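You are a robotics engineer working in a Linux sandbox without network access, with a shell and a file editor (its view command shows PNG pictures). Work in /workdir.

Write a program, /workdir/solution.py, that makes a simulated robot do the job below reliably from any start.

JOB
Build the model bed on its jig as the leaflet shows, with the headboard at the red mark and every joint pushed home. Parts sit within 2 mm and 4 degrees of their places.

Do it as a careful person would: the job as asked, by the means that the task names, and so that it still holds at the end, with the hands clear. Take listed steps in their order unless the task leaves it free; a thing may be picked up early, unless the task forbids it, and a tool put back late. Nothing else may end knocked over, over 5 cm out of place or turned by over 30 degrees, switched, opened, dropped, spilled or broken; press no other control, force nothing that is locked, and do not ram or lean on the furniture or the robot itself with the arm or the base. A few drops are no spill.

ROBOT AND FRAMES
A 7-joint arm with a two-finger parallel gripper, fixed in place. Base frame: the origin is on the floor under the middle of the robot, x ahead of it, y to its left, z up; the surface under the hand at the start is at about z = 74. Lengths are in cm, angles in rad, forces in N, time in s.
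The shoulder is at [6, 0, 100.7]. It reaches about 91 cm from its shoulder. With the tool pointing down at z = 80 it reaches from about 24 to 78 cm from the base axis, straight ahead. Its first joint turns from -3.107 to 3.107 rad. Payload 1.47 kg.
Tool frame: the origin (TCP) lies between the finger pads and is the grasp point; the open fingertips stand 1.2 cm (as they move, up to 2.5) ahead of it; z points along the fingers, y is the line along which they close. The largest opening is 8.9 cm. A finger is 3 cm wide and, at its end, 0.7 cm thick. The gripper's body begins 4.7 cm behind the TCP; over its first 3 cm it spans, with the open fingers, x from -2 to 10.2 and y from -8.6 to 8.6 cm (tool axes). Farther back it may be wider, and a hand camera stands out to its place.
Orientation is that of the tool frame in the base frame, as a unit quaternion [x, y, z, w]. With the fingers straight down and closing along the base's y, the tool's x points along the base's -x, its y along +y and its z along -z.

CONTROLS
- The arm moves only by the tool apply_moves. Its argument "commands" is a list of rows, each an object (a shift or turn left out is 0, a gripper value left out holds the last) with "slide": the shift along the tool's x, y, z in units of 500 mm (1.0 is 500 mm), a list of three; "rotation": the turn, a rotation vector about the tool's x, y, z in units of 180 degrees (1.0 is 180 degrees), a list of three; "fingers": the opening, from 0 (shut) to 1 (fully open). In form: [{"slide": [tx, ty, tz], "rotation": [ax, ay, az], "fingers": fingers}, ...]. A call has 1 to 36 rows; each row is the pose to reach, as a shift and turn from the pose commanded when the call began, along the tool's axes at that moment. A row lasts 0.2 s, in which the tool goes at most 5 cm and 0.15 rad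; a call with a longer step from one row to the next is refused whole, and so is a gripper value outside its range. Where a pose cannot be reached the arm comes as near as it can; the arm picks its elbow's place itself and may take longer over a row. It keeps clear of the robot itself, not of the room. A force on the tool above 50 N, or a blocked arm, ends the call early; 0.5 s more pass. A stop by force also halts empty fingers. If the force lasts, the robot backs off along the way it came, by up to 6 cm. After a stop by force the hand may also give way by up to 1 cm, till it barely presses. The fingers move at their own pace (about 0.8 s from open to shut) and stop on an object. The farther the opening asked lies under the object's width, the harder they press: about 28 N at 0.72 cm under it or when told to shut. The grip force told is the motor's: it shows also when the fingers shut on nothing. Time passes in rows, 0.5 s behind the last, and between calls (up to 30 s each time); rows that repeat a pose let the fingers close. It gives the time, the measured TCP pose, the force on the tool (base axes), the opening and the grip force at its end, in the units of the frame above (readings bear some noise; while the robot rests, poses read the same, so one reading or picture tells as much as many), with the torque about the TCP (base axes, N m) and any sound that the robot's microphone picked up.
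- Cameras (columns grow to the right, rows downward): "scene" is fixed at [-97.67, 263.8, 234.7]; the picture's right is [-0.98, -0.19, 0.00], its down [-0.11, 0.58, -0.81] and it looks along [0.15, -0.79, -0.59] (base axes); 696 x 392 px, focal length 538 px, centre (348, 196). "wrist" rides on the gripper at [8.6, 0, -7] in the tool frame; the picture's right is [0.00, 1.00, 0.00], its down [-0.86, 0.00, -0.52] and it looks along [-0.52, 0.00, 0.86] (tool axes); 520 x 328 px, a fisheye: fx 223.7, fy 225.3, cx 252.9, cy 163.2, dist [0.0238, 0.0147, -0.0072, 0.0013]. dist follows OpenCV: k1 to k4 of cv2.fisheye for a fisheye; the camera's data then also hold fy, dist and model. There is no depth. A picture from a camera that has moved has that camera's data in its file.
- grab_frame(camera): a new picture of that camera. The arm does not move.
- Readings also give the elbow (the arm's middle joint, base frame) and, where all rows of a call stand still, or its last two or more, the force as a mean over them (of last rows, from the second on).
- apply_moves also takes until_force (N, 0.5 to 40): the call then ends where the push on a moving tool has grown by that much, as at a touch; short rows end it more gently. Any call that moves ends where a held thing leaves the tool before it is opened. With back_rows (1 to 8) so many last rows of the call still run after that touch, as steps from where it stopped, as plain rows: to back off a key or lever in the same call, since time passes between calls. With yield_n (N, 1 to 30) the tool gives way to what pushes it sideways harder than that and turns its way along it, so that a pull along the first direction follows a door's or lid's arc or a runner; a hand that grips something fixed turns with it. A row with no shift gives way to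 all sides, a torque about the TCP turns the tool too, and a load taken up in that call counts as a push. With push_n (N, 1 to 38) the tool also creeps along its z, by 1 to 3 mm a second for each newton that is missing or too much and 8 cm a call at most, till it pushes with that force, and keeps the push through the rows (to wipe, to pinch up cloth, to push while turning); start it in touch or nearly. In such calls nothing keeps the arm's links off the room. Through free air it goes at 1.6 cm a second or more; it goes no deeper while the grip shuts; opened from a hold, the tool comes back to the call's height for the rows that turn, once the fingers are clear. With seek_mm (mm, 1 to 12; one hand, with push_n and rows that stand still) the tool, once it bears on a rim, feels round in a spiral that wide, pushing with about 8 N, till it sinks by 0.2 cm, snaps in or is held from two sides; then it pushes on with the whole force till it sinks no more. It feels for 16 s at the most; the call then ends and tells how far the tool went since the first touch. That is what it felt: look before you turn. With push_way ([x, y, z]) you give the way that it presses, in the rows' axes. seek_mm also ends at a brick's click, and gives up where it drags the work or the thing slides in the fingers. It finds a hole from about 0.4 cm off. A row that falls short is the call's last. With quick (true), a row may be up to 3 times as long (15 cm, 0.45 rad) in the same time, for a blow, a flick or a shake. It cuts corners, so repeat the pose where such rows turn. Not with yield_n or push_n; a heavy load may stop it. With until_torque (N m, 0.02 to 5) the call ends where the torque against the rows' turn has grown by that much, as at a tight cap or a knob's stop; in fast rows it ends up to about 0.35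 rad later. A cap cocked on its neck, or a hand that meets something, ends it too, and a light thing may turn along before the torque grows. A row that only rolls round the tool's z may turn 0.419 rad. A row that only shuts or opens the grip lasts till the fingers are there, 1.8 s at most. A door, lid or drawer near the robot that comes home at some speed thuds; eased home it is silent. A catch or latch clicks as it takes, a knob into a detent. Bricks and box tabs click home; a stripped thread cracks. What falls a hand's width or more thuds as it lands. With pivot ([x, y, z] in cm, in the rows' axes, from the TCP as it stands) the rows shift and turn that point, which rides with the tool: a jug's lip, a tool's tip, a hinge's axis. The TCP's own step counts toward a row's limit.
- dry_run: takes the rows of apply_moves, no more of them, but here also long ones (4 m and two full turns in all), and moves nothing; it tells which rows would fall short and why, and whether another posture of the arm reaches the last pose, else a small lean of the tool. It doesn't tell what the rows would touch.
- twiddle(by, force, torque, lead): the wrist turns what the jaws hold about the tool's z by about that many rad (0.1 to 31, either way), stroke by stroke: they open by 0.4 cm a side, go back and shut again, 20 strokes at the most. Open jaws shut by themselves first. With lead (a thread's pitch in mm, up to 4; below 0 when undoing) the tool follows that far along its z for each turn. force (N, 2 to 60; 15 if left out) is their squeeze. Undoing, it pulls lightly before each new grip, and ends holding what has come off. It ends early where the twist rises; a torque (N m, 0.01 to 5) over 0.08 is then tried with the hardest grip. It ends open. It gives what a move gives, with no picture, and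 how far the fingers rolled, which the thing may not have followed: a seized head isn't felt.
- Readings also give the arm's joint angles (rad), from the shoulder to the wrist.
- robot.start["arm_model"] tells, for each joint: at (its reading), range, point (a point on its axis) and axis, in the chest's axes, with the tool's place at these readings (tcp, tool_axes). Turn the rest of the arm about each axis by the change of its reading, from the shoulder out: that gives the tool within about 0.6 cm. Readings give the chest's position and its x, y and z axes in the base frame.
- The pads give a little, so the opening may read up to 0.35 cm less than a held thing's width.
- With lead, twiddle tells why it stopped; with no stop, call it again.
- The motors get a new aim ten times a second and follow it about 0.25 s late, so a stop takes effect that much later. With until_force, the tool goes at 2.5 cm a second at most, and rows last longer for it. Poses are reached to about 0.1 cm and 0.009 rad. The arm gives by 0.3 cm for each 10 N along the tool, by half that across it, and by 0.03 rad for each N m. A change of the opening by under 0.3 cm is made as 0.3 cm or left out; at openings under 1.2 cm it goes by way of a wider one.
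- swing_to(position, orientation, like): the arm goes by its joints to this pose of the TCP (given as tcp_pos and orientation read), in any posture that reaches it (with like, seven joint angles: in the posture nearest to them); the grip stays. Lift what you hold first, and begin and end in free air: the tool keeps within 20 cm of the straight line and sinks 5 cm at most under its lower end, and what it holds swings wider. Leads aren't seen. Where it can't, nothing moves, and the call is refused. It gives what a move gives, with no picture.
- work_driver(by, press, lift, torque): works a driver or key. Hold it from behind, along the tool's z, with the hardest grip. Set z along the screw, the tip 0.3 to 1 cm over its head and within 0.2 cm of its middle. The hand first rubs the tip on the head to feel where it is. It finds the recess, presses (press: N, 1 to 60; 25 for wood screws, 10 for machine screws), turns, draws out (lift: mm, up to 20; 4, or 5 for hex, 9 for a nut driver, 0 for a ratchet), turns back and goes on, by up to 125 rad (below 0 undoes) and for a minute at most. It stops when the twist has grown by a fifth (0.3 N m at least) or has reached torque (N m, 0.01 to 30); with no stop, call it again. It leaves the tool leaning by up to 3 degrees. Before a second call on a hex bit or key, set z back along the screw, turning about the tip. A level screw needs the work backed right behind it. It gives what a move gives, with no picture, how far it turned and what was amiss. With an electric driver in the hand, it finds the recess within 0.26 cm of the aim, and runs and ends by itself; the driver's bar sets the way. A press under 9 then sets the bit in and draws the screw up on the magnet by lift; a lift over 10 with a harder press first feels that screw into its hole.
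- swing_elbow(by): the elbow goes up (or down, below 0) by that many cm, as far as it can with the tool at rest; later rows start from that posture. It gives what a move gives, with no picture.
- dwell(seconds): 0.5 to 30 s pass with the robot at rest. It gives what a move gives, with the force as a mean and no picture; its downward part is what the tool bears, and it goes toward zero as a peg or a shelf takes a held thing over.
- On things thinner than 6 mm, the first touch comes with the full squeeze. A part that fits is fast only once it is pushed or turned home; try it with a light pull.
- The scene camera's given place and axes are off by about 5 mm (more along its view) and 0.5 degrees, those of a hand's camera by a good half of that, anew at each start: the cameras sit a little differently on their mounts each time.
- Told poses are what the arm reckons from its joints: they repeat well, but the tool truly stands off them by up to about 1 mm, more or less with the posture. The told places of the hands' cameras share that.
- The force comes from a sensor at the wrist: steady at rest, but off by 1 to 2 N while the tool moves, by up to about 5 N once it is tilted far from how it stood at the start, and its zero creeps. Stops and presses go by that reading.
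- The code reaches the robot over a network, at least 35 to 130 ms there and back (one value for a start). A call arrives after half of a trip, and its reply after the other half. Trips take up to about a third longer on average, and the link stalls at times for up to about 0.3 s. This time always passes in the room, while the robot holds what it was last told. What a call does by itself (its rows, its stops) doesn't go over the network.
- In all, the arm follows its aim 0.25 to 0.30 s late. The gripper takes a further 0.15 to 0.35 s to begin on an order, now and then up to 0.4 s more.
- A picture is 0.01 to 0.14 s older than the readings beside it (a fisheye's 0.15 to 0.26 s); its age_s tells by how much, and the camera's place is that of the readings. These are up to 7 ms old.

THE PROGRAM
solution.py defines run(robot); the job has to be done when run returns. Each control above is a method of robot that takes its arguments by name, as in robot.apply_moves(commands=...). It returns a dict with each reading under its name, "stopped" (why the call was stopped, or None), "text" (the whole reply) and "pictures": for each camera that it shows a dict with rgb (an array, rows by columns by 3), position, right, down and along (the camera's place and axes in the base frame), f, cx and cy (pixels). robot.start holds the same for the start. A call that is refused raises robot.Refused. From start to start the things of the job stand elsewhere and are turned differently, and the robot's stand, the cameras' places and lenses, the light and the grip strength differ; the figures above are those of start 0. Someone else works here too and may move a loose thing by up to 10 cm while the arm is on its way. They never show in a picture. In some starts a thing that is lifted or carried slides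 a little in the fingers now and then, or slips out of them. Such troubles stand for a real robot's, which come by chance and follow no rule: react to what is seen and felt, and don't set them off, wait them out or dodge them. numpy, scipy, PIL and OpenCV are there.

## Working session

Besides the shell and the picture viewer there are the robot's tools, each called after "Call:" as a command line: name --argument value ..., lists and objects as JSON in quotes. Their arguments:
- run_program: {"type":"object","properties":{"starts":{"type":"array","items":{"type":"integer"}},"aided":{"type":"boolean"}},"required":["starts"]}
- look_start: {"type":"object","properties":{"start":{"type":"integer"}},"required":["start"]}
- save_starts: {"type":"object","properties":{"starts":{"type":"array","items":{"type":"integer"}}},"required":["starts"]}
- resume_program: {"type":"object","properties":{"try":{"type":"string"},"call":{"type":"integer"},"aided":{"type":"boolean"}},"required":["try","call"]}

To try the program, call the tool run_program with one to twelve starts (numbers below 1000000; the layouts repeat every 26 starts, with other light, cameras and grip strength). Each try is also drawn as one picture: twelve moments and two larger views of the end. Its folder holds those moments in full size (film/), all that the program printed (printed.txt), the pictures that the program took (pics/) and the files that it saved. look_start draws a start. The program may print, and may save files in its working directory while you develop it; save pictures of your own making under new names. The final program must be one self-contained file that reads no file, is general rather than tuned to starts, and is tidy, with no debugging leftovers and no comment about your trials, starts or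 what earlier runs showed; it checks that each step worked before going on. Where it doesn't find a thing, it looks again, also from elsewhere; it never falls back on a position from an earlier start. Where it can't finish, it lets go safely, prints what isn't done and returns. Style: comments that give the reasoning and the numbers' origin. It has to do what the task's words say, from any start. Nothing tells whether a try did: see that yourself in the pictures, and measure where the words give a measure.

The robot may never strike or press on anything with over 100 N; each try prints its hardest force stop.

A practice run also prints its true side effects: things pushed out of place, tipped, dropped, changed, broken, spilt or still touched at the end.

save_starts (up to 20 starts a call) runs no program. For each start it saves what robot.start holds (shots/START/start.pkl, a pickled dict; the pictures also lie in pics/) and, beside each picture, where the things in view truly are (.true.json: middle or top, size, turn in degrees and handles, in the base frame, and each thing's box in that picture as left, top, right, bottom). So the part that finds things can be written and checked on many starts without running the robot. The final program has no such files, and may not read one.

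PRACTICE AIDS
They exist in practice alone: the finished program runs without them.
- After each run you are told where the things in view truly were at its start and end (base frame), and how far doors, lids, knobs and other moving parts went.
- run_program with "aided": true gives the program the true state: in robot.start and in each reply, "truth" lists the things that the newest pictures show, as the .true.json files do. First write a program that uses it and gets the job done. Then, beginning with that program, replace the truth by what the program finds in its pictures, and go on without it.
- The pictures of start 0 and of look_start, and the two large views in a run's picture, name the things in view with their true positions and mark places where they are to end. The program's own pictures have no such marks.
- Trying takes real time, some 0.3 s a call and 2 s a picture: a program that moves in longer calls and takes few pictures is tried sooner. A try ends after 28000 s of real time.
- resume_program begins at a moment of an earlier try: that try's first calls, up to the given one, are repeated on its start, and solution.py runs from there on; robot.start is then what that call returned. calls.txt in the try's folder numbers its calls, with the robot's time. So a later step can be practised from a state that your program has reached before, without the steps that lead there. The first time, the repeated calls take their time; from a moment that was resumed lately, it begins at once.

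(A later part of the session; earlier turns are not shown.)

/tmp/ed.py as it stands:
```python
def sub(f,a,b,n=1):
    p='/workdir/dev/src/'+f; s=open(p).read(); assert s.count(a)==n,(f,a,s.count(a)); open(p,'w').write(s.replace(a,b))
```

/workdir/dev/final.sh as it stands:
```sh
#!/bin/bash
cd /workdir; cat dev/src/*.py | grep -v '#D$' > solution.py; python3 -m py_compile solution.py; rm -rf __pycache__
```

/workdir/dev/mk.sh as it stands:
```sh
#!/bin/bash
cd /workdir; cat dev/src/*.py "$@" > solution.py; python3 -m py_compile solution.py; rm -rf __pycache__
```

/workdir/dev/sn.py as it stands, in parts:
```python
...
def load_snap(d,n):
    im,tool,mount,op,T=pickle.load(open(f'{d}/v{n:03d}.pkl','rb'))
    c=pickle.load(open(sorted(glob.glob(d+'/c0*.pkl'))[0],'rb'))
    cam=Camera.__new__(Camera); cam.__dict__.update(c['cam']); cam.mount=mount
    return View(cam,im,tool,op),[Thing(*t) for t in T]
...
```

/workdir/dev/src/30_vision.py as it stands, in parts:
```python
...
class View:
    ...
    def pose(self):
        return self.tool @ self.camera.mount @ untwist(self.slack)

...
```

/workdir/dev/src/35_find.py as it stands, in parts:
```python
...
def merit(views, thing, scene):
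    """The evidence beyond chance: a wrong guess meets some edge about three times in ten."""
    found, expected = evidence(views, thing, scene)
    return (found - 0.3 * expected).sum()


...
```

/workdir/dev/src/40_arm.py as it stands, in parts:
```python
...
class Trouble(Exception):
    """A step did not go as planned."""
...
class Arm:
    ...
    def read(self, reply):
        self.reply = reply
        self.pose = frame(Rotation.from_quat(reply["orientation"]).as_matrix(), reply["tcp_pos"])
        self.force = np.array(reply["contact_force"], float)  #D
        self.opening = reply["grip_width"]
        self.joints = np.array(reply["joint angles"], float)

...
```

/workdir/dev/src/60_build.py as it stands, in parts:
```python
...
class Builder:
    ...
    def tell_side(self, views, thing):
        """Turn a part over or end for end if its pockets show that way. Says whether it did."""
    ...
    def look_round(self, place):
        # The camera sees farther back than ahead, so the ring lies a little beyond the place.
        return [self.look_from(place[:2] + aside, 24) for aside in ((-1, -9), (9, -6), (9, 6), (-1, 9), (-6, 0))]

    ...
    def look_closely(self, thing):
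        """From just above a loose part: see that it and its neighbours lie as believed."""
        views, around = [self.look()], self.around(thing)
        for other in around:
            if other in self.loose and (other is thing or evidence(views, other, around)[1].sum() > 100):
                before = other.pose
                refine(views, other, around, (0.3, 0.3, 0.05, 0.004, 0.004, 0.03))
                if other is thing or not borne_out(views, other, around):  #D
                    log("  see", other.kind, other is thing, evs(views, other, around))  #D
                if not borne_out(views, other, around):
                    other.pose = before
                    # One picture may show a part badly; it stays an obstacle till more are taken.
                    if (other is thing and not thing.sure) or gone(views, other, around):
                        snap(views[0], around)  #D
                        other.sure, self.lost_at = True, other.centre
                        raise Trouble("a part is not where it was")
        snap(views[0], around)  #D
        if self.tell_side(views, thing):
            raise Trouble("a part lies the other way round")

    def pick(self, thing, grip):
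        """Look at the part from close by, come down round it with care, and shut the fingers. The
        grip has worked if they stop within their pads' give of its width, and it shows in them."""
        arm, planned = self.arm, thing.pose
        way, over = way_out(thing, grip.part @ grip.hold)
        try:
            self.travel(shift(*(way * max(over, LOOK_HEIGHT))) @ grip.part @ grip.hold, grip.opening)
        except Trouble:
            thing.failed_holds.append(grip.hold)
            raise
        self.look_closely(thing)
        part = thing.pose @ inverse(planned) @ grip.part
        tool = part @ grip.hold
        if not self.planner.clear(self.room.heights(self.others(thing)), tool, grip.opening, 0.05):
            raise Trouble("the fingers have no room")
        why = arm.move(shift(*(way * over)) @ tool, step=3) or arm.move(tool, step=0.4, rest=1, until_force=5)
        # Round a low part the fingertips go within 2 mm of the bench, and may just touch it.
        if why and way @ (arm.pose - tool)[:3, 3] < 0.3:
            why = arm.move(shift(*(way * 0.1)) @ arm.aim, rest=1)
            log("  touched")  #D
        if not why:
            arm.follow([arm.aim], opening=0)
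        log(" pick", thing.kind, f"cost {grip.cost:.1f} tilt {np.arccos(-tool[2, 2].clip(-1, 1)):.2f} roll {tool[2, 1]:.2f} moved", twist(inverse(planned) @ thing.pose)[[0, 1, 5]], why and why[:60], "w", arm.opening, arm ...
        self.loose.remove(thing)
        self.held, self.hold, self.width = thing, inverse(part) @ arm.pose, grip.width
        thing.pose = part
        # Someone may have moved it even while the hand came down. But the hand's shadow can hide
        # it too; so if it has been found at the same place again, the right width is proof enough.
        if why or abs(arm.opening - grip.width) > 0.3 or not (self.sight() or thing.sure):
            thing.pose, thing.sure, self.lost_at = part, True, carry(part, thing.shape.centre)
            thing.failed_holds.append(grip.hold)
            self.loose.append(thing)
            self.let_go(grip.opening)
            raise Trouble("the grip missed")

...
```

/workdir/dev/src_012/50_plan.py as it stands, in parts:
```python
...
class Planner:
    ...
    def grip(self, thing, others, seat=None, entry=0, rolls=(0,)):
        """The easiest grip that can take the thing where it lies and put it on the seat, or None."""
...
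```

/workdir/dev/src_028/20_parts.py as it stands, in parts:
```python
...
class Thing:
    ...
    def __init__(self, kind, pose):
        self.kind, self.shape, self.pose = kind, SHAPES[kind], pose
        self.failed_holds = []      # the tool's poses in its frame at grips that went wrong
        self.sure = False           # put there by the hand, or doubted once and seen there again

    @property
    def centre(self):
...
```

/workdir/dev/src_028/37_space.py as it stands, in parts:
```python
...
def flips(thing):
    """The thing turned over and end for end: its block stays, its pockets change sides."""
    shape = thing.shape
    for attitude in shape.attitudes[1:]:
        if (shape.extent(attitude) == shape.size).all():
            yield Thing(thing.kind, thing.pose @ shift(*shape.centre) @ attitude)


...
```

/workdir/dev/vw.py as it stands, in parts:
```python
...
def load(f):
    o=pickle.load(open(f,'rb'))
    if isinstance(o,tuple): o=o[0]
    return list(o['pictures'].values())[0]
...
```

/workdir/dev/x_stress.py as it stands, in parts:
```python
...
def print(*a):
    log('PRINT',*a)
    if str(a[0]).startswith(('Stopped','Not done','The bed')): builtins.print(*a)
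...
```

View /workdir/dev/a.png

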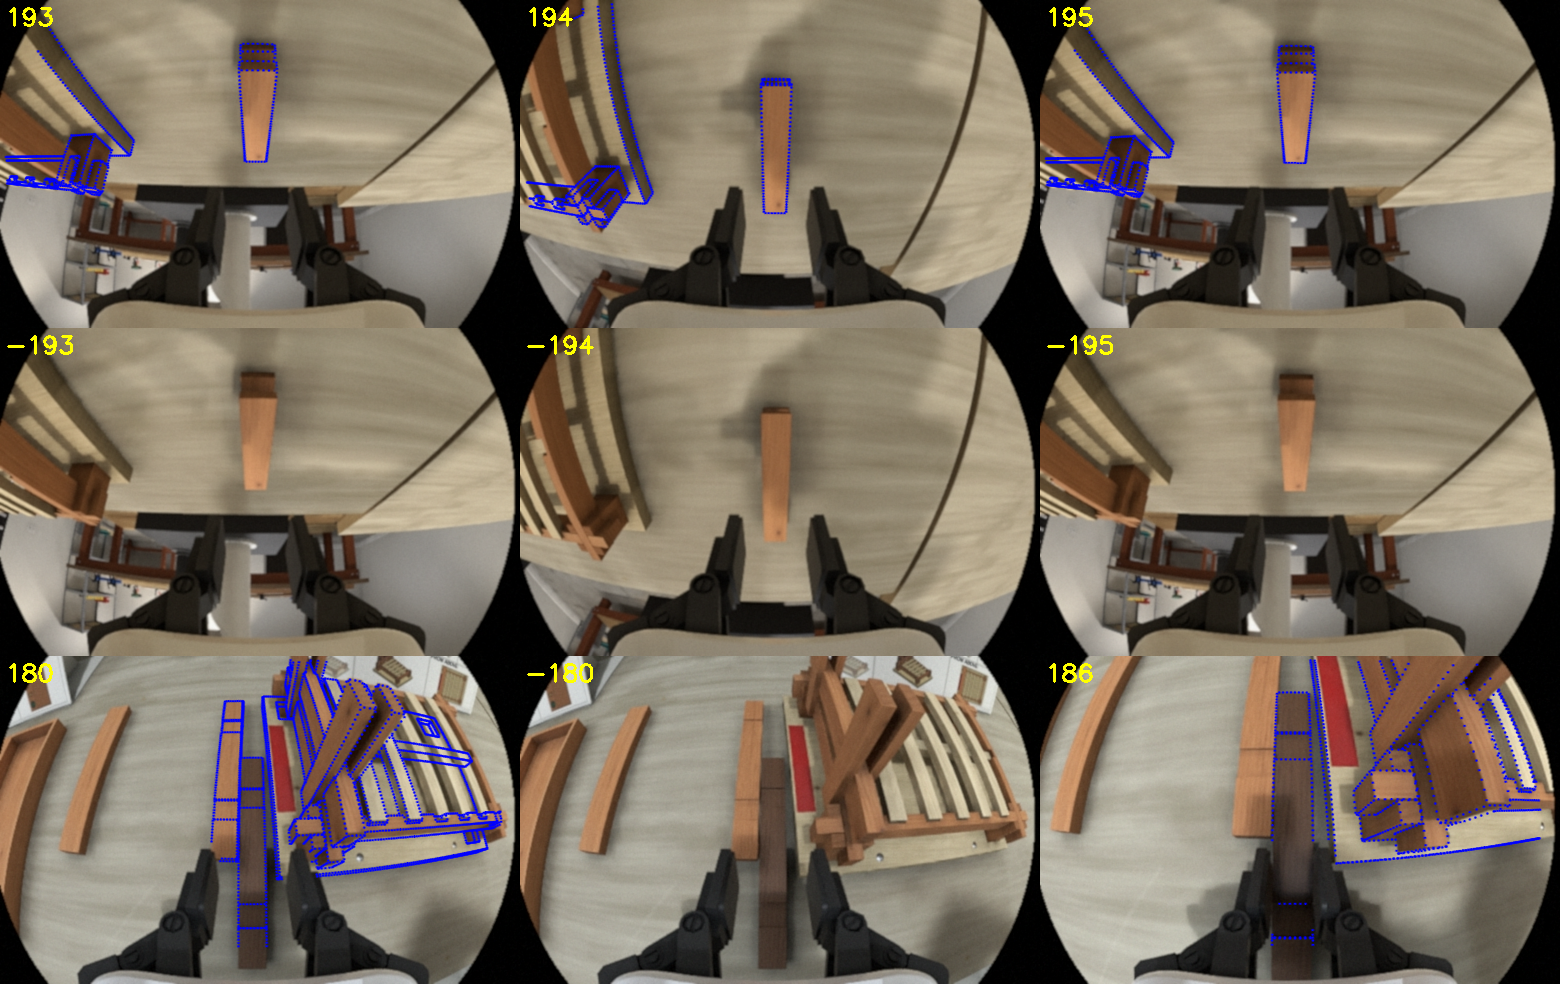

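```bash
cd /workdir; python3 - <<'E'
exec(open('/tmp/ed.py').read())
sub('20_parts.py','''        self.sure = False           # put there by the hand, or doubted once and seen there again
''','''        self.sure = False           # put there by the hand, or doubted once and seen there again
        self.seen_all_round = False     # where it lies now, to tell which way round that is
''')
sub('60_build.py','''        if self.tell_side(views, thing):
            raise Trouble("a part lies the other way round")
''','''        # One picture may not show the pockets at all, so in doubt a look from all round decides.
        if not thing.seen_all_round and self.tell_side(views, thing):
            self.tell_side(self.look_round(thing.centre), thing)
            thing.seen_all_round = True
            raise Trouble("a part may lie the other way round")
''')
sub('60_build.py','''            raise Trouble("the fingers have no room")
''','''            thing.failed_holds.append(grip.hold)
            raise Trouble("the fingers have no room")
''')
sub('60_build.py','''        thing.pose = part
        # Someone''','''        thing.pose, thing.seen_all_round = part, False
        # Someone''')
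sub('20_parts.py','''        self.failed_holds = []      # the''','''        self.failed_holds = []          # the''')
sub('20_parts.py','''        self.sure = False           # put''','''        self.sure = False               # put''')
E
cat > /tmp/a.py <<'E'
exec(open('/workdir/dev/ck.py').read()); exec(open('/workdir/dev/sn.py').read().split('\n',1)[1].split("if __name__")[0])
d='/workdir/runs/029_start4'; V=[load_snap(d,n)[0] for n in range(184,189)]
v,T=load_snap(d,189); t=T[0]; print(t.centre,t.pose[:3,2]); print([ (q['name'],q['centre'],q.get('turn')) for q in pickle.load(open(d+'/t189.pkl','rb')) if 'post' in q['name']])
for th in [t,*flips(t)]: print(th.pose[:3,2],[round(merit([w],th,[th]+T[1:]),1) for w in V+[v]])
E
python3 /tmp/a.py; grep -h -B3 "other way round" runs/02[0-8]*/log.txt | grep "  side" | sort | uniq -c
```

```text
[36.969 52.892 75.117] [-0.108 -0.994 -0.   ]
[('forked post', [36.9, 52.9, 75.2], None), ('forked post', [59.2, 34.0, 83.8], None)]
[-0.108 -0.994 -0.   ] [np.float64(70.3), np.float64(26.7), np.float64(74.9), np.float64(46.8), np.float64(41.0), np.float64(55.3)]
[0.108 0.994 0.   ] [np.float64(74.5), np.float64(17.2), np.float64(65.4), np.float64(46.5), np.float64(43.9), np.float64(57.4)]
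      1   side foot rail 2.6
      1   side foot rail 4.0
```

```bash
cd /workdir; dev/final.sh; python3 dev/lint.py; dev/mk.sh dev/dbg.py; rm -rf dev/src_030; cp -r dev/src dev/src_030; sync
```

```text
unused top {'run'}
unused def run
unused attrs set()
```

Call:
run_program --starts '[52,54,55,56,58,59,60,61,63,64,68,71]'

```text
start 52: the program ran to its end; ended at 764 s after 436 calls; force stops 0; side effects: none; picture: runs/030_start52/film.png
truly, at the start (base frame, cm): model leg middle [47.2, 35.2, 76.8], turned -20.0 degrees; model leg middle [47.3, 44.5, 76.8], turned -52.0 degrees; model leg middle [41.8, -12.8, 76.8], turned 90.0 degrees; model leg middle [47.2, -8.5, 76.8], turned 21.0 degrees; long side rail middle [42.2, 16.6, 75.3], turned 86.0 degrees; long side rail middle [47.2, 17.1, 75.3], turned -91.0 degrees; foot rail middle [67.6, 0.5, 75.3], turned -174.0 degrees; notched head rail middle [63.5, 36.5, 75.3], turned 177.0 degrees; centre beam middle [57.3, -3.9, 74.7], turned -1.0 degrees; model slat middle [69.8, -7.7, 74.5], turned 4.0 degrees; model slat middle [65.6, -13.5, 74.5], turned -9.0 degrees; model slat middle [66.0, -18.5, 74.5], turned 1.0 degrees; model slat middle [68.6, -22.7, 74.5], turned -6.0 degrees; model slat middle [64.3, 59.9, 74.5], turned 1.0 degrees; forked post middle [41.8, 55.9, 75.0], turned -7.0 degrees; forked post middle [52.8, -19.9, 75.0], turned -1.0 degrees
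truly, at the end (base frame, cm): model leg middle [55.3, 6.0, 77.8], turned -90.0 degrees; model leg middle [72.3, 6.1, 77.8], turned -90.0 degrees; model leg middle [72.3, 29.1, 77.8], turned 90.0 degrees; model leg middle [55.3, 29.1, 77.8], turned 0.0 degrees; long side rail middle [72.4, 17.5, 79.3], turned 90.0 degrees; long side rail middle [55.4, 17.5, 79.3], turned -90.0 degrees; foot rail middle [63.9, 6.0, 79.3], turned 0.0 degrees; notched head rail middle [63.9, 29.1, 79.3], turned 180.0 degrees; centre beam middle [63.9, 17.5, 79.3], turned 90.0 degrees; model slat middle [63.9, 13.8, 80.5], turned 0.0 degrees; model slat middle [63.9, 9.9, 80.5], turned 0.0 degrees; model slat middle [63.9, 21.3, 80.5], turned 0.0 degrees; model slat middle [63.9, 17.5, 80.5], turned 0.0 degrees; model slat middle [63.9, 25.1, 80.5], turned 0.0 degrees; forked post middle [58.4, 29.1, 83.8], turned -90.0 degrees; forked post middle [69.4, 29.1, 83.8], turned 90.0 degrees
right foot leg: the grip missed
The bed is built.

start 54: the program ran to its end; ended at 1003 s after 505 calls; force stops 0; side effects: none; picture: runs/030_start54/film.png
truly, at the start (base frame, cm): model leg middle [44.2, 35.5, 76.8], turned -72.0 degrees; model leg middle [40.6, 42.5, 76.8], turned -61.0 degrees; model leg middle [42.6, -19.9, 76.8], turned -158.0 degrees; model leg middle [47.2, -8.7, 76.8], turned 154.0 degrees; long side rail middle [41.2, 9.7, 75.3], turned -97.0 degrees; long side rail middle [48.8, 21.8, 75.3], turned 91.0 degrees; foot rail middle [62.8, -6.6, 75.3], turned -3.0 degrees; notched head rail middle [65.3, 31.4, 75.3], turned -179.0 degrees; centre beam middle [65.3, -10.6, 74.7], turned 3.0 degrees; model slat middle [67.0, -14.5, 74.5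], turned -1.0 degrees; model slat middle [73.4, -20.2, 74.5], turned -5.0 degrees; model slat middle [66.3, -25.3, 74.5], turned -1.0 degrees; model slat middle [67.5, -29.9, 74.5], turned 6.0 degrees; model slat middle [70.1, 55.9, 74.5], turned 2.0 degrees; forked post middle [48.6, 46.6, 75.0], turned 14.0 degrees; forked post middle [50.3, -20.0, 75.0], turned -18.0 degrees
truly, at the end (base frame, cm): model leg middle [72.3, 24.0, 77.8], turned -90.0 degrees; model leg middle [55.3, 1.0, 77.8], turned -90.0 degrees; model leg middle [55.3, 24.0, 77.8], turned -90.0 degrees; model leg middle [72.3, 1.0, 77.8], turned -180.0 degrees; long side rail middle [55.4, 12.5, 79.3], turned -90.0 degrees; long side rail middle [72.4, 12.5, 79.3], turned 90.0 degrees; foot rail middle [63.9, 1.0, 79.3], turned 0.0 degrees; notched head rail middle [63.9, 24.0, 79.3], turned -180.0 degrees; centre beam middle [63.9, 12.5, 79.3], turned 90.0 degrees; model slat middle [63.9, 4.9, 80.5], turned 0.0 degrees; model slat middle [63.9, 16.3, 80.5], turned 0.0 degrees; model slat middle [63.9, 8.7, 80.5], turned 0.0 degrees; model slat middle [63.9, 12.5, 80.5], turned 0.0 degrees; model slat middle [63.9, 20.1, 80.5], turned 0.0 degrees; forked post middle [69.4, 24.0, 83.8], turned -90.0 degrees; forked post middle [58.4, 24.0, 83.8], turned -90.0 degrees
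left side rail: a part slipped out of the fingers
left side rail: a part is not where it was
The bed is built.

start 55: the program ran to its end; ended at 1114 s after 617 calls; force stops 0; side effects: none; picture: runs/030_start55/film.png
truly, at the start (base frame, cm): model leg middle [40.5, 48.9, 76.8], turned 18.0 degrees; model leg middle [42.0, 57.9, 76.8], turned -22.0 degrees; model leg middle [48.8, -0.3, 76.8], turned 123.0 degrees; model leg middle [46.8, -6.1, 76.8], turned -171.0 degrees; long side rail middle [41.7, 24.2, 75.3], turned 93.0 degrees; long side rail middle [46.2, 18.2, 75.3], turned -87.0 degrees; foot rail middle [64.3, -0.3, 75.3], turned -3.0 degrees; notched head rail middle [60.9, 36.1, 75.3], turned 177.0 degrees; centre beam middle [63.7, -6.5, 74.7], turned -1.0 degrees; model slat middle [67.2, -9.9, 74.5], turned 0.0 degrees; model slat middle [72.8, -15.5, 74.5], turned -3.0 degrees; model slat middle [70.5, -20.2, 74.5], turned -1.0 degrees; model slat middle [77.2, -25.1, 74.5], turned 9.0 degrees; model slat middle [64.5, 60.9, 74.5], turned -179.0 degrees; forked post middle [48.0, 57.4, 75.0], turned -10.0 degrees; forked post middle [44.7, -18.9, 75.0], turned -10.0 degrees
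truly, at the end (base frame, cm): model leg middle [55.3, 29.0, 77.8], turned 0.0 degrees; model leg middle [72.3, 6.0, 77.8], turned -90.0 degrees; model leg middle [55.3, 6.0, 77.8], turned 90.0 degrees; model leg middle [72.3, 29.0, 77.8], turned 180.0 degrees; long side rail middle [72.4, 17.5, 79.3], turned 90.0 degrees; long side rail middle [55.3, 17.5, 79.3], turned -90.0 degrees; foot rail middle [63.8, 6.0, 79.3], turned 0.0 degrees; notched head rail middle [63.9, 29.0, 79.3], turned -180.0 degrees; centre beam middle [63.9, 17.5, 79.3], turned 90.0 degrees; model slat middle [63.8, 9.9, 80.5], turned 0.0 degrees; model slat middle [63.8, 13.7, 80.5], turned 0.0 degrees; model slat middle [63.9, 17.5, 80.5], turned 0.0 degrees; model slat middle [63.9, 21.3, 80.5], turned 0.0 degrees; model slat middle [63.9, 25.1, 80.5], turned 180.0 degrees; forked post middle [58.4, 29.0, 83.8], turned -90.0 degrees; forked post middle [69.4, 29.0, 83.8], turned -90.0 degrees
head rail: a part slipped out of the fingers
slat 4: a part slipped out of the fingers
plank 2: a part slipped out of the fingers
plank 2: a part slipped out of the fingers
cap: a part slipped out of the fingers
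The bed is built.

start 56: the program ran to its end; ended at 802 s after 470 calls; force stops 0; side effects: none; picture: runs/030_start56/film.png
truly, at the start (base frame, cm): model leg middle [37.3, 47.9, 76.8], turned 174.0 degrees; model leg middle [37.3, 41.9, 76.8], turned 162.0 degrees; model leg middle [32.6, 0.5, 76.8], turned -154.0 degrees; model leg middle [46.7, -14.5, 76.8], turned -161.0 degrees; long side rail middle [35.6, 22.4, 75.3], turned 83.0 degrees; long side rail middle [41.2, 23.5, 75.3], turned 87.0 degrees; foot rail middle [52.1, 2.9, 75.3], turned 0.0 degrees; notched head rail middle [55.8, 41.0, 75.3], turned 171.0 degrees; centre beam middle [51.0, -0.6, 74.7], turned 2.0 degrees; model slat middle [52.7, -5.5, 74.5], turned -2.0 degrees; model slat middle [63.6, -13.8, 74.5], turned -13.0 degrees; model slat middle [57.9, -22.4, 74.5], turned -1.0 degrees; model slat middle [54.6, -19.1, 74.5], turned 0.0 degrees; model slat middle [57.4, 66.5, 74.5], turned -6.0 degrees; forked post middle [37.8, 60.8, 75.0], turned -6.0 degrees; forked post middle [34.9, -11.5, 75.0], turned 7.0 degrees
truly, at the end (base frame, cm): model leg middle [45.3, 11.0, 77.8], turned 90.0 degrees; model leg middle [62.3, 11.0, 77.8], turned 90.0 degrees; model leg middle [62.3, 34.1, 77.8], turned -180.0 degrees; model leg middle [45.3, 34.0, 77.8], turned -180.0 degrees; long side rail middle [62.4, 22.5, 79.3], turned 90.0 degrees; long side rail middle [45.3, 22.5, 79.3], turned -90.0 degrees; foot rail middle [53.9, 11.0, 79.3], turned 0.0 degrees; notched head rail middle [53.9, 34.0, 79.3], turned -180.0 degrees; centre beam middle [53.9, 22.6, 79.3], turned 90.0 degrees; model slat middle [53.9, 18.7, 80.5], turned 0.0 degrees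; model slat middle [53.9, 14.9, 80.5], turned 0.0 degrees; model slat middle [53.9, 22.6, 80.5], turned 0.0 degrees; model slat middle [53.9, 26.3, 80.5], turned 0.0 degrees; model slat middle [53.9, 30.1, 80.5], turned 0.0 degrees; forked post middle [48.4, 34.0, 83.8], turned -90.0 degrees; forked post middle [59.4, 34.1, 83.8], turned 90.0 degrees
No swing: the robot refused a move: it found no way there; nothing moved
The bed is built.

start 58: the program ran to its end; ended at 2447 s after 1752 calls; force stops 0; side effects: none; picture: runs/030_start58/film.png
truly, at the start (base frame, cm): model leg middle [38.4, 44.6, 76.8], turned 7.0 degrees; model leg middle [32.5, 51.6, 76.8], turned -131.0 degrees; model leg middle [41.9, -2.4, 76.8], turned 167.0 degrees; model leg middle [33.3, -0.4, 76.8], turned -148.0 degrees; long side rail middle [31.2, 24.8, 75.3], turned -86.0 degrees; long side rail middle [38.1, 22.1, 75.3], turned -85.0 degrees; foot rail middle [55.4, 3.6, 75.3], turned 4.0 degrees; notched head rail middle [56.0, 41.1, 75.3], turned 172.0 degrees; centre beam middle [58.1, -1.6, 74.7], turned 1.0 degrees; model slat middle [55.0, -5.8, 74.5], turned -7.0 degrees; model slat middle [55.6, -10.6, 74.5], turned 179.0 degrees; model slat middle [35.1, -17.0, 74.5], turned -89.0 degrees; model slat middle [74.5, -14.1, 74.5], turned 42.0 degrees; model slat middle [58.9, 66.4, 74.5], turned -4.0 degrees; forked post middle [37.7, 56.0, 75.0], turned 0.0 degrees; forked post middle [40.5, -16.6, 75.0], turned 5.0 degrees
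truly, at the end (base frame, cm): model leg middle [45.3, 34.0, 77.8], turned -90.0 degrees; model leg middle [62.3, 34.1, 77.8], turned -180.0 degrees; model leg middle [62.3, 11.1, 77.8], turned 180.0 degrees; model leg middle [45.3, 11.0, 77.8], turned 180.0 degrees; long side rail middle [45.3, 22.5, 79.3], turned -90.0 degrees; long side rail middle [62.3, 22.6, 79.3], turned 90.0 degrees; foot rail middle [53.8, 11.1, 79.3], turned 0.0 degrees; notched head rail middle [53.9, 34.0, 79.3], turned -180.0 degrees; centre beam middle [53.8, 22.6, 79.3], turned 90.0 degrees; model slat middle [53.9, 15.0, 80.5], turned 0.0 degrees; model slat middle [53.8, 18.8, 80.5], turned -180.0 degrees; model slat middle [53.9, 22.5, 80.5], turned 0.0 degrees; model slat middle [53.8, 26.3, 80.5], turned 0.0 degrees; model slat middle [53.8, 30.2, 80.5], turned 0.0 degrees; forked post middle [48.4, 34.0, 83.8], turned -90.0 degrees; forked post middle [59.4, 34.1, 83.8], turned 90.0 degrees
plank 2: the grip missed
plank 2: the dark plank cannot be gripped
plank 2: the dark plank cannot be gripped
plank 2: the dark plank cannot be gripped
plank 2: the dark plank cannot be gripped
plank 2: the dark plank cannot be gripped
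plank 2: the dark plank cannot be gripped
plank 2: the dark plank cannot be gripped
plank 2: the dark plank cannot be gripped
plank 2: the dark plank cannot be gripped
plank 2: the dark plank cannot be gripped
plank 2: the dark plank cannot be gripped
plank 2: the dark plank cannot be gripped
plank 2: the dark plank cannot be gripped
plank 2: the dark plank cannot be gripped
plank 2: the dark plank cannot be gripped
plank 2: the dark plank cannot be gripped
plank 2: the dark plank cannot be gripped
Stopped: plank 2 was given up
Not done: plank 2, plank 3, cap

start 59: the program ran to its end; ended at 647 s after 384 calls; force stops 0; side effects: none; picture: runs/030_start59/film.png
truly, at the start (base frame, cm): model leg middle [43.8, 37.7, 76.8], turned 74.0 degrees; model leg middle [42.2, 54.9, 76.8], turned 128.0 degrees; model leg middle [42.9, -20.3, 76.8], turned -153.0 degrees; model leg middle [44.0, -9.6, 76.8], turned 81.0 degrees; long side rail middle [43.8, 9.3, 75.3], turned 79.0 degrees; long side rail middle [50.6, 9.6, 75.3], turned -92.0 degrees; foot rail middle [75.6, -6.4, 75.3], turned 6.0 degrees; notched head rail middle [62.6, 32.4, 75.3], turned -179.0 degrees; centre beam middle [61.6, -11.0, 74.7], turned 2.0 degrees; model slat middle [65.5, -16.0, 74.5], turned 1.0 degrees; model slat middle [64.5, -20.1, 74.5], turned -1.0 degrees; model slat middle [61.8, -24.2, 74.5], turned 5.0 degrees; model slat middle [65.0, -30.0, 74.5], turned -12.0 degrees; model slat middle [67.9, 56.2, 74.5], turned -4.0 degrees; forked post middle [48.3, 49.6, 75.0], turned 1.0 degrees; forked post middle [49.2, -25.6, 75.0], turned -7.0 degrees
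truly, at the end (base frame, cm): model leg middle [72.3, 24.1, 77.8], turned 0.0 degrees; model leg middle [72.3, 1.1, 77.8], turned 90.0 degrees; model leg middle [55.3, 24.0, 77.8], turned -90.0 degrees; model leg middle [55.3, 1.0, 77.8], turned -180.0 degrees; long side rail middle [72.4, 12.6, 79.3], turned 90.0 degrees; long side rail middle [55.4, 12.5, 79.3], turned -90.0 degrees; foot rail middle [63.9, 1.0, 79.3], turned 0.0 degrees; notched head rail middle [63.9, 24.0, 79.3], turned -180.0 degrees; centre beam middle [63.9, 12.5, 79.3], turned 90.0 degrees; model slat middle [63.9, 8.7, 80.5], turned 0.0 degrees; model slat middle [63.9, 12.5, 80.5], turned 0.0 degrees; model slat middle [63.9, 16.3, 80.5], turned 0.0 degrees; model slat middle [63.9, 4.9, 80.5], turned 0.0 degrees; model slat middle [63.9, 20.1, 80.5], turned 1.0 degrees; forked post middle [58.4, 24.0, 83.8], turned -90.0 degrees; forked post middle [69.4, 24.1, 83.8], turned 90.0 degrees
right foot leg: a part is not where it was
The bed is built.

start 60: the program ran to its end; ended at 624 s after 368 calls; force stops 0; side effects: none; picture: runs/030_start60/film.png
truly, at the start (base frame, cm): model leg middle [42.2, 45.9, 76.8], turned 141.0 degrees; model leg middle [43.2, 28.3, 76.8], turned 20.0 degrees; model leg middle [55.3, -38.0, 76.8], turned 151.0 degrees; model leg middle [54.8, -30.7, 76.8], turned -154.0 degrees; long side rail middle [41.2, -0.1, 75.3], turned 87.0 degrees; long side rail middle [49.2, 9.7, 75.3], turned -92.0 degrees; foot rail middle [66.9, -14.5, 75.3], turned 9.0 degrees; notched head rail middle [65.0, 20.5, 75.3], turned 178.0 degrees; centre beam middle [52.2, -21.0, 74.7], turned -2.0 degrees; model slat middle [61.6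, -25.1, 74.5], turned -2.0 degrees; model slat middle [74.6, -30.6, 74.5], turned 180.0 degrees; model slat middle [69.3, -38.2, 74.5], turned -150.0 degrees; model slat middle [50.4, -43.8, 74.5], turned -6.0 degrees; model slat middle [69.8, 46.6, 74.5], turned 3.0 degrees; forked post middle [48.7, 39.5, 75.0], turned -2.0 degrees; forked post middle [45.6, -33.1, 75.0], turned 22.0 degrees
truly, at the end (base frame, cm): model leg middle [72.3, -9.0, 77.8], turned 90.0 degrees; model leg middle [55.3, -9.0, 77.8], turned 0.0 degrees; model leg middle [72.3, 14.0, 77.8], turned -180.0 degrees; model leg middle [55.3, 14.0, 77.8], turned -90.0 degrees; long side rail middle [55.4, 2.5, 79.3], turned -90.0 degrees; long side rail middle [72.4, 2.5, 79.3], turned 90.0 degrees; foot rail middle [63.9, -9.0, 79.3], turned 0.0 degrees; notched head rail middle [63.9, 14.0, 79.3], turned -180.0 degrees; centre beam middle [63.9, 2.5, 79.3], turned 90.0 degrees; model slat middle [63.9, -5.1, 80.5], turned 0.0 degrees; model slat middle [63.8, 2.5, 80.5], turned 180.0 degrees; model slat middle [63.8, 6.3, 80.5], turned 180.0 degrees; model slat middle [63.9, -1.3, 80.5], turned 0.0 degrees; model slat middle [63.9, 10.1, 80.5], turned 0.0 degrees; forked post middle [69.4, 14.0, 83.8], turned -90.0 degrees; forked post middle [58.4, 14.0, 83.8], turned 90.0 degrees
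The bed is built.

start 61: the program ran to its end; ended at 666 s after 377 calls; force stops 0; side effects: none; picture: runs/030_start61/film.png
truly, at the start (base frame, cm): model leg middle [42.5, 23.0, 76.8], turned 180.0 degrees; model leg middle [41.1, 29.7, 76.8], turned -100.0 degrees; model leg middle [38.1, -25.0, 76.8], turned 153.0 degrees; model leg middle [37.3, -37.4, 76.8], turned 174.0 degrees; long side rail middle [36.7, 8.9, 75.3], turned 95.0 degrees; long side rail middle [42.6, -3.0, 75.3], turned -88.0 degrees; foot rail middle [56.8, -16.3, 75.3], turned -3.0 degrees; notched head rail middle [58.0, 21.1, 75.3], turned 178.0 degrees; centre beam middle [59.2, -20.4, 74.7], turned 0.0 degrees; model slat middle [72.7, -25.5, 74.5], turned 6.0 degrees; model slat middle [69.1, -33.2, 74.5], turned 7.0 degrees; model slat middle [53.0, -42.8, 74.5], turned -2.0 degrees; model slat middle [58.9, -38.3, 74.5], turned 178.0 degrees; model slat middle [52.3, 44.5, 74.5], turned 4.0 degrees; forked post middle [36.1, 38.9, 75.0], turned -2.0 degrees; forked post middle [44.7, -30.9, 75.0], turned 6.0 degrees
truly, at the end (base frame, cm): model leg middle [67.3, 14.0, 77.8], turned -180.0 degrees; model leg middle [50.3, -9.0, 77.8], turned -180.0 degrees; model leg middle [67.3, -9.0, 77.8], turned -180.0 degrees; model leg middle [50.3, 14.0, 77.8], turned -180.0 degrees; long side rail middle [67.4, 2.6, 79.3], turned 90.0 degrees; long side rail middle [50.4, 2.5, 79.3], turned -90.0 degrees; foot rail middle [58.9, -9.0, 79.3], turned 0.0 degrees; notched head rail middle [58.9, 14.0, 79.3], turned -180.0 degrees; centre beam middle [58.9, 2.5, 79.3], turned 90.0 degrees; model slat middle [58.8, 6.3, 80.5], turned 0.0 degrees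; model slat middle [58.9, 10.2, 80.5], turned 0.0 degrees; model slat middle [58.9, 2.5, 80.5], turned 0.0 degrees; model slat middle [58.9, -5.1, 80.5], turned -180.0 degrees; model slat middle [58.8, -1.3, 80.5], turned 0.0 degrees; forked post middle [64.4, 14.1, 83.8], turned -90.0 degrees; forked post middle [53.4, 14.1, 83.8], turned 90.0 degrees
right foot leg: a part is not where it was
The bed is built.

start 63: the program ran to its end; ended at 666 s after 382 calls; force stops 0; side effects: none; picture: runs/030_start63/film.png
truly, at the start (base frame, cm): model leg middle [38.8, 30.8, 76.8], turned -164.0 degrees; model leg middle [35.6, 37.0, 76.8], turned 64.0 degrees; model leg middle [36.9, -11.3, 76.8], turned 27.0 degrees; model leg middle [44.5, -14.8, 76.8], turned 11.0 degrees; long side rail middle [32.3, 13.1, 75.3], turned 96.0 degrees; long side rail middle [36.7, 12.3, 75.3], turned -90.0 degrees; foot rail middle [56.5, -7.1, 75.3], turned 1.0 degrees; notched head rail middle [55.4, 32.3, 75.3], turned 178.0 degrees; centre beam middle [54.2, -10.4, 74.7], turned 0.0 degrees; model slat middle [30.6, -13.8, 74.5], turned -89.0 degrees; model slat middle [58.6, -16.3, 74.5], turned 9.0 degrees; model slat middle [52.2, -23.6, 74.5], turned 8.0 degrees; model slat middle [57.8, -36.9, 74.5], turned 21.0 degrees; model slat middle [52.9, 56.5, 74.5], turned 2.0 degrees; forked post middle [34.5, 47.1, 75.0], turned 6.0 degrees; forked post middle [38.3, -24.6, 75.0], turned 10.0 degrees
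truly, at the end (base frame, cm): model leg middle [62.3, 24.1, 77.8], turned -180.0 degrees; model leg middle [62.3, 1.0, 77.8], turned 0.0 degrees; model leg middle [45.3, 24.1, 77.8], turned 90.0 degrees; model leg middle [45.3, 1.1, 77.8], turned 0.0 degrees; long side rail middle [62.3, 12.6, 79.3], turned 90.0 degrees; long side rail middle [45.3, 12.6, 79.3], turned -90.0 degrees; foot rail middle [53.9, 1.0, 79.3], turned 0.0 degrees; notched head rail middle [53.8, 24.1, 79.3], turned -180.0 degrees; centre beam middle [53.8, 12.5, 79.3], turned 90.0 degrees; model slat middle [53.8, 16.4, 80.5], turned 0.0 degrees; model slat middle [53.8, 5.0, 80.5], turned 0.0 degrees; model slat middle [53.9, 8.7, 80.5], turned 0.0 degrees; model slat middle [53.8, 12.5, 80.5], turned 0.0 degrees; model slat middle [53.8, 20.2, 80.5], turned -180.0 degrees; forked post middle [48.3, 24.1, 83.8], turned -90.0 degrees; forked post middle [59.3, 24.1, 83.8], turned 90.0 degrees
The bed is built.

start 64: the program ran to its end; ended at 733 s after 405 calls; force stops 0; side effects: none; picture: runs/030_start64/film.png
truly, at the start (base frame, cm): model leg middle [42.8, 36.6, 76.8], turned -140.0 degrees; model leg middle [41.9, 49.2, 76.8], turned 131.0 degrees; model leg middle [46.7, -13.2, 76.8], turned -117.0 degrees; model leg middle [41.8, -20.5, 76.8], turned -32.0 degrees; long side rail middle [42.5, 16.5, 75.3], turned 96.0 degrees; long side rail middle [47.6, 16.0, 75.3], turned -91.0 degrees; foot rail middle [57.4, -6.2, 75.3], turned 5.0 degrees; notched head rail middle [65.5, 30.8, 75.3], turned 177.0 degrees; centre beam middle [64.2, -10.4, 74.7], turned 0.0 degrees; model slat middle [64.9, -15.6, 74.5], turned 1.0 degrees; model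 slat middle [62.1, -20.3, 74.5], turned 0.0 degrees; model slat middle [73.0, -23.8, 74.5], turned -179.0 degrees; model slat middle [67.1, -31.9, 74.5], turned 34.0 degrees; model slat middle [73.1, 53.8, 74.5], turned 1.0 degrees; forked post middle [48.2, 51.1, 75.0], turned -4.0 degrees; forked post middle [47.9, -26.4, 75.0], turned 11.0 degrees
truly, at the end (base frame, cm): model leg middle [55.3, 1.1, 77.8], turned -180.0 degrees; model leg middle [55.3, 24.1, 77.8], turned 90.0 degrees; model leg middle [72.3, 24.1, 77.8], turned -90.0 degrees; model leg middle [72.3, 1.1, 77.8], turned 0.0 degrees; long side rail middle [72.3, 12.6, 79.3], turned 90.0 degrees; long side rail middle [55.3, 12.6, 79.3], turned -90.0 degrees; foot rail middle [63.8, 1.1, 79.3], turned 0.0 degrees; notched head rail middle [63.8, 24.1, 79.3], turned -180.0 degrees; centre beam middle [63.8, 12.6, 79.3], turned 90.0 degrees; model slat middle [63.8, 5.0, 80.5], turned 0.0 degrees; model slat middle [63.8, 8.8, 80.5], turned 0.0 degrees; model slat middle [63.7, 16.4, 80.5], turned 180.0 degrees; model slat middle [63.7, 12.6, 80.5], turned 0.0 degrees; model slat middle [63.7, 20.2, 80.5], turned 0.0 degrees; forked post middle [58.3, 24.1, 83.8], turned 90.0 degrees; forked post middle [69.3, 24.1, 83.8], turned 90.0 degrees
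The bed is built.

start 68: the program ran to its end; ended at 745 s after 440 calls; force stops 0; side effects: none; picture: runs/030_start68/film.png
truly, at the start (base frame, cm): model leg middle [48.7, 36.2, 76.8], turned 133.0 degrees; model leg middle [43.1, 43.9, 76.8], turned -160.0 degrees; model leg middle [44.2, -12.3, 76.8], turned -142.0 degrees; model leg middle [67.8, -24.3, 76.8], turned 172.0 degrees; long side rail middle [43.7, 16.0, 75.3], turned 86.0 degrees; long side rail middle [50.2, 10.1, 75.3], turned -89.0 degrees; foot rail middle [68.5, -5.3, 75.3], turned 3.0 degrees; notched head rail middle [62.1, 30.5, 75.3], turned -176.0 degrees; centre beam middle [69.5, -10.3, 74.7], turned 5.0 degrees; model slat middle [62.3, -14.9, 74.5], turned -4.0 degrees; model slat middle [60.9, -19.0, 74.5], turned 1.0 degrees; model slat middle [56.0, -32.0, 74.5], turned 1.0 degrees; model slat middle [75.5, -29.9, 74.5], turned -2.0 degrees; model slat middle [60.8, 57.1, 74.5], turned -1.0 degrees; forked post middle [48.5, 50.4, 75.0], turned 0.0 degrees; forked post middle [44.8, -22.1, 75.0], turned -5.0 degrees
truly, at the end (base frame, cm): model leg middle [72.3, 1.0, 77.8], turned 90.0 degrees; model leg middle [55.3, 1.0, 77.8], turned -180.0 degrees; model leg middle [55.3, 24.0, 77.8], turned -90.0 degrees; model leg middle [72.3, 24.0, 77.8], turned -180.0 degrees; long side rail middle [72.4, 12.5, 79.3], turned 90.0 degrees; long side rail middle [55.4, 12.5, 79.3], turned -90.0 degrees; foot rail middle [63.9, 1.0, 79.3], turned 0.0 degrees; notched head rail middle [63.9, 24.0, 79.3], turned 180.0 degrees; centre beam middle [63.9, 12.5, 79.3], turned 90.0 degrees; model slat middle [63.9, 4.9, 80.5], turned 0.0 degrees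; model slat middle [63.9, 8.7, 80.5], turned 0.0 degrees; model slat middle [63.9, 12.5, 80.5], turned 0.0 degrees; model slat middle [63.9, 16.3, 80.5], turned 0.0 degrees; model slat middle [63.9, 20.1, 80.5], turned 0.0 degrees; forked post middle [58.4, 24.0, 83.8], turned -90.0 degrees; forked post middle [69.4, 24.0, 83.8], turned 90.0 degrees
left side rail: the grip missed
The bed is built.

start 71: the program ran to its end; ended at 726 s after 424 calls; force stops 0; side effects: none; picture: runs/030_start71/film.png
truly, at the start (base frame, cm): model leg middle [34.8, 38.0, 76.8], turned 141.0 degrees; model leg middle [59.4, 29.5, 76.8], turned 8.0 degrees; model leg middle [32.6, -26.8, 76.8], turned -127.0 degrees; model leg middle [32.9, -16.5, 76.8], turned -127.0 degrees; long side rail middle [32.2, 13.5, 75.3], turned 89.0 degrees; long side rail middle [36.9, 3.6, 75.3], turned -85.0 degrees; foot rail middle [57.3, -5.9, 75.3], turned 2.0 degrees; notched head rail middle [51.5, 33.7, 75.3], turned 0.0 degrees; centre beam middle [53.7, -10.6, 74.7], turned 1.0 degrees; model slat middle [55.8, -15.5, 74.5], turned 6.0 degrees; model slat middle [56.2, -21.0, 74.5], turned -1.0 degrees; model slat middle [54.3, -24.4, 74.5], turned 1.0 degrees; model slat middle [68.7, -29.0, 74.5], turned 180.0 degrees; model slat middle [53.4, 55.8, 74.5], turned -170.0 degrees; forked post middle [34.9, 48.9, 75.0], turned 8.0 degrees; forked post middle [39.8, -24.4, 75.0], turned -14.0 degrees
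truly, at the end (base frame, cm): model leg middle [62.3, 1.0, 77.8], turned 90.0 degrees; model leg middle [45.3, 24.0, 77.8], turned -90.0 degrees; model leg middle [45.3, 1.0, 77.8], turned -90.0 degrees; model leg middle [62.3, 24.0, 77.8], turned -90.0 degrees; long side rail middle [62.4, 12.5, 79.3], turned 90.0 degrees; long side rail middle [45.4, 12.5, 79.3], turned -90.0 degrees; foot rail middle [53.9, 1.0, 79.3], turned 0.0 degrees; notched head rail middle [53.9, 24.0, 79.3], turned -180.0 degrees; centre beam middle [53.9, 12.5, 79.3], turned 90.0 degrees; model slat middle [53.9, 4.8, 80.5], turned 0.0 degrees; model slat middle [53.9, 20.0, 80.5], turned 0.0 degrees; model slat middle [53.9, 12.4, 80.5], turned 0.0 degrees; model slat middle [53.9, 8.6, 80.5], turned -180.0 degrees; model slat middle [53.9, 16.3, 80.5], turned 180.0 degrees; forked post middle [48.4, 24.0, 83.8], turned -90.0 degrees; forked post middle [59.4, 24.0, 83.8], turned 90.0 degrees
slat 3: the grip missed
slat 3: the grip missed
The bed is built.
```

```bash
cd /workdir; sync; n=$(grep -n "^plank 2" runs/030_start58/log.txt | head -1 | cut -d: -f1); sed -n "$n,$((n+75))p" runs/030_start58/log.txt | grep -v -E "PRINT|measure|^   \[v" | cut -c1-170; grep -E " drag " runs/030_start58/log.txt | cut -c1-45 | uniq -c | head -8; ls runs/030_start58/c*.pkl | tail -1
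```

```text
plank 2 574.7
   <checkpoint step call 339>
  see dark plank True ev 131/153 15/17
 pick dark plank cost 1.0 tilt 0.00 roll -0.00 moved [-0.015  0.048  0.002] stopped in row 7: the force on the tool changed by as much a w 2.18 0.1 [0.029 0.145 0.349]
 TROUBLE the grip missed
plank 2 583.8
   <checkpoint step call 345>
 find again [58.605 48.301 75.145] []
plank 2 597.6
   <checkpoint step call 355>
  see dark plank True ev 93/102 10/11
 pick dark plank cost 3.0 tilt 0.00 roll -0.00 moved [ 0.033 -0.016 -0.002] None w 1.18 27.6 [ 0.018 -0.028 -0.037]
  free [ 0.003  0.002 -0.   ] gain 0.3 True
  hand [ 0.011  0.035  0.002  0.001 -0.    -0.   ] work [ 0.046 -0.014  0.082] ev 46/50 5/6
  free [ 0.017 -0.021  0.004] gain 0.4 True
  hand [ 0.002  0.012 -0.002 -0.     0.001 -0.   ] work [-0.003 -0.026  0.074] ev 46/50 6/6
  lower stopped in row 5:  [-0.018 -0.076  0.007 -0.003  0.003 -0.002] [ 0.1 -0.4  0.2]
  see dark plank True ev 136/165 23/25
 pick dark plank cost 2.9 tilt 0.00 roll 0.00 moved [-0.002 -0.012  0.   ] None w 1.18 27.9 [ 0.039 -0.028  0.049]
  free [-0.018  0.05   0.003] gain 0.6 True
  hand [ 0.002  0.072  0.001  0.001 -0.     0.001] work [-0.025  0.054  0.018] ev 24/27 10/10
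  free [-0.013  0.031  0.001] gain 0.1 True
  hand [-0.002  0.003  0.001  0.001 -0.    -0.   ] work [ 0.007 -0.01   0.041] ev 26/27 10/10
  lower stopped in row 5:  [ 0.083 -0.037  0.012  0.001 -0.001 -0.   ] [ 0.1 -0.6  0.4]
  see dark plank True ev 129/163 22/25
 pick dark plank cost 2.9 tilt 0.00 roll -0.00 moved [-0.042  0.041 -0.005] None w 1.18 27.8 [-0.008  0.006  0.027]
  free [-0.033  0.058 -0.005] gain 0.4 True
  hand [-0.001 -0.007  0.004 -0.001 -0.001  0.   ] work [-0.044  0.066  0.039] ev 22/28 9/10
  free [ 0.007 -0.03  -0.004] gain 0.2 True
  hand [-0.007  0.002 -0.001  0.001 -0.     0.   ] work [0.013 0.018 0.063] ev 26/28 10/10
  lower stopped in row 5:  [0.026 0.013 0.014 0.001 0.001 0.002] [-0.2 -0.4  0.5]
  see dark plank True ev 133/165 22/24
 pick dark plank cost 2.9 tilt 0.00 roll 0.00 moved [0.087 0.023 0.004] None w 1.18 28.2 [ 0.031  0.017 -0.025]
  free [-0.033  0.076  0.003] gain 1.8 True
  hand [-0.028 -0.009 -0.001 -0.001  0.    -0.   ] work [-0.024  0.05   0.036] ev 23/25 10/10
  free [-0.01   0.039  0.006] gain 1.4 True
  hand [-0.009  0.001 -0.001 -0.     0.001  0.   ] work [-0.006  0.022  0.054] ev 25/25 9/10
  lower stopped in row 5:  [ 0.047  0.005 -0.043 -0.001 -0.004 -0.004] [-0.3 -0.5  0.3]
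  see dark plank True ev 133/165 23/25
 pick dark plank cost 2.9 tilt 0.00 roll -0.00 moved [ 0.086  0.008 -0.004] None w 1.18 27.7 [-0.045 -0.063 -0.01 ]
  free [-0.025  0.054  0.001] gain 1.1 True
  hand [-0.038  0.096 -0.003  0.    -0.     0.002] work [-0.058  0.044  0.034] ev 22/26 10/10
  free [-0.005 -0.002 -0.002] gain 0.8 True
  hand [-0.006  0.009 -0.     0.001 -0.    -0.   ] work [ 0.003 -0.01   0.059] ev 26/27 10/10
  lower stopped in row 5:  [ 0.053 -0.021  0.033  0.002  0.005  0.003] [ 0.  -0.5  0.5]
  see dark plank True ev 137/163 23/25
 pick dark plank cost 2.9 tilt 0.00 roll 0.00 moved [-0.014 -0.019 -0.001] None w 1.18 28.0 [-0.029 -0.083 -0.044]
  free [-0.024  0.052  0.002] gain 0.9 True
  hand [-0.053  0.113 -0.006  0.     0.001  0.002] work [-0.034  0.049  0.014] ev 21/25 10/10
  free [-0.016  0.04   0.001] gain 0.1 True
      1  drag slat [-11.77   -2.339   0.   ] stopped 
runs/030_start58/c1741.pkl
```

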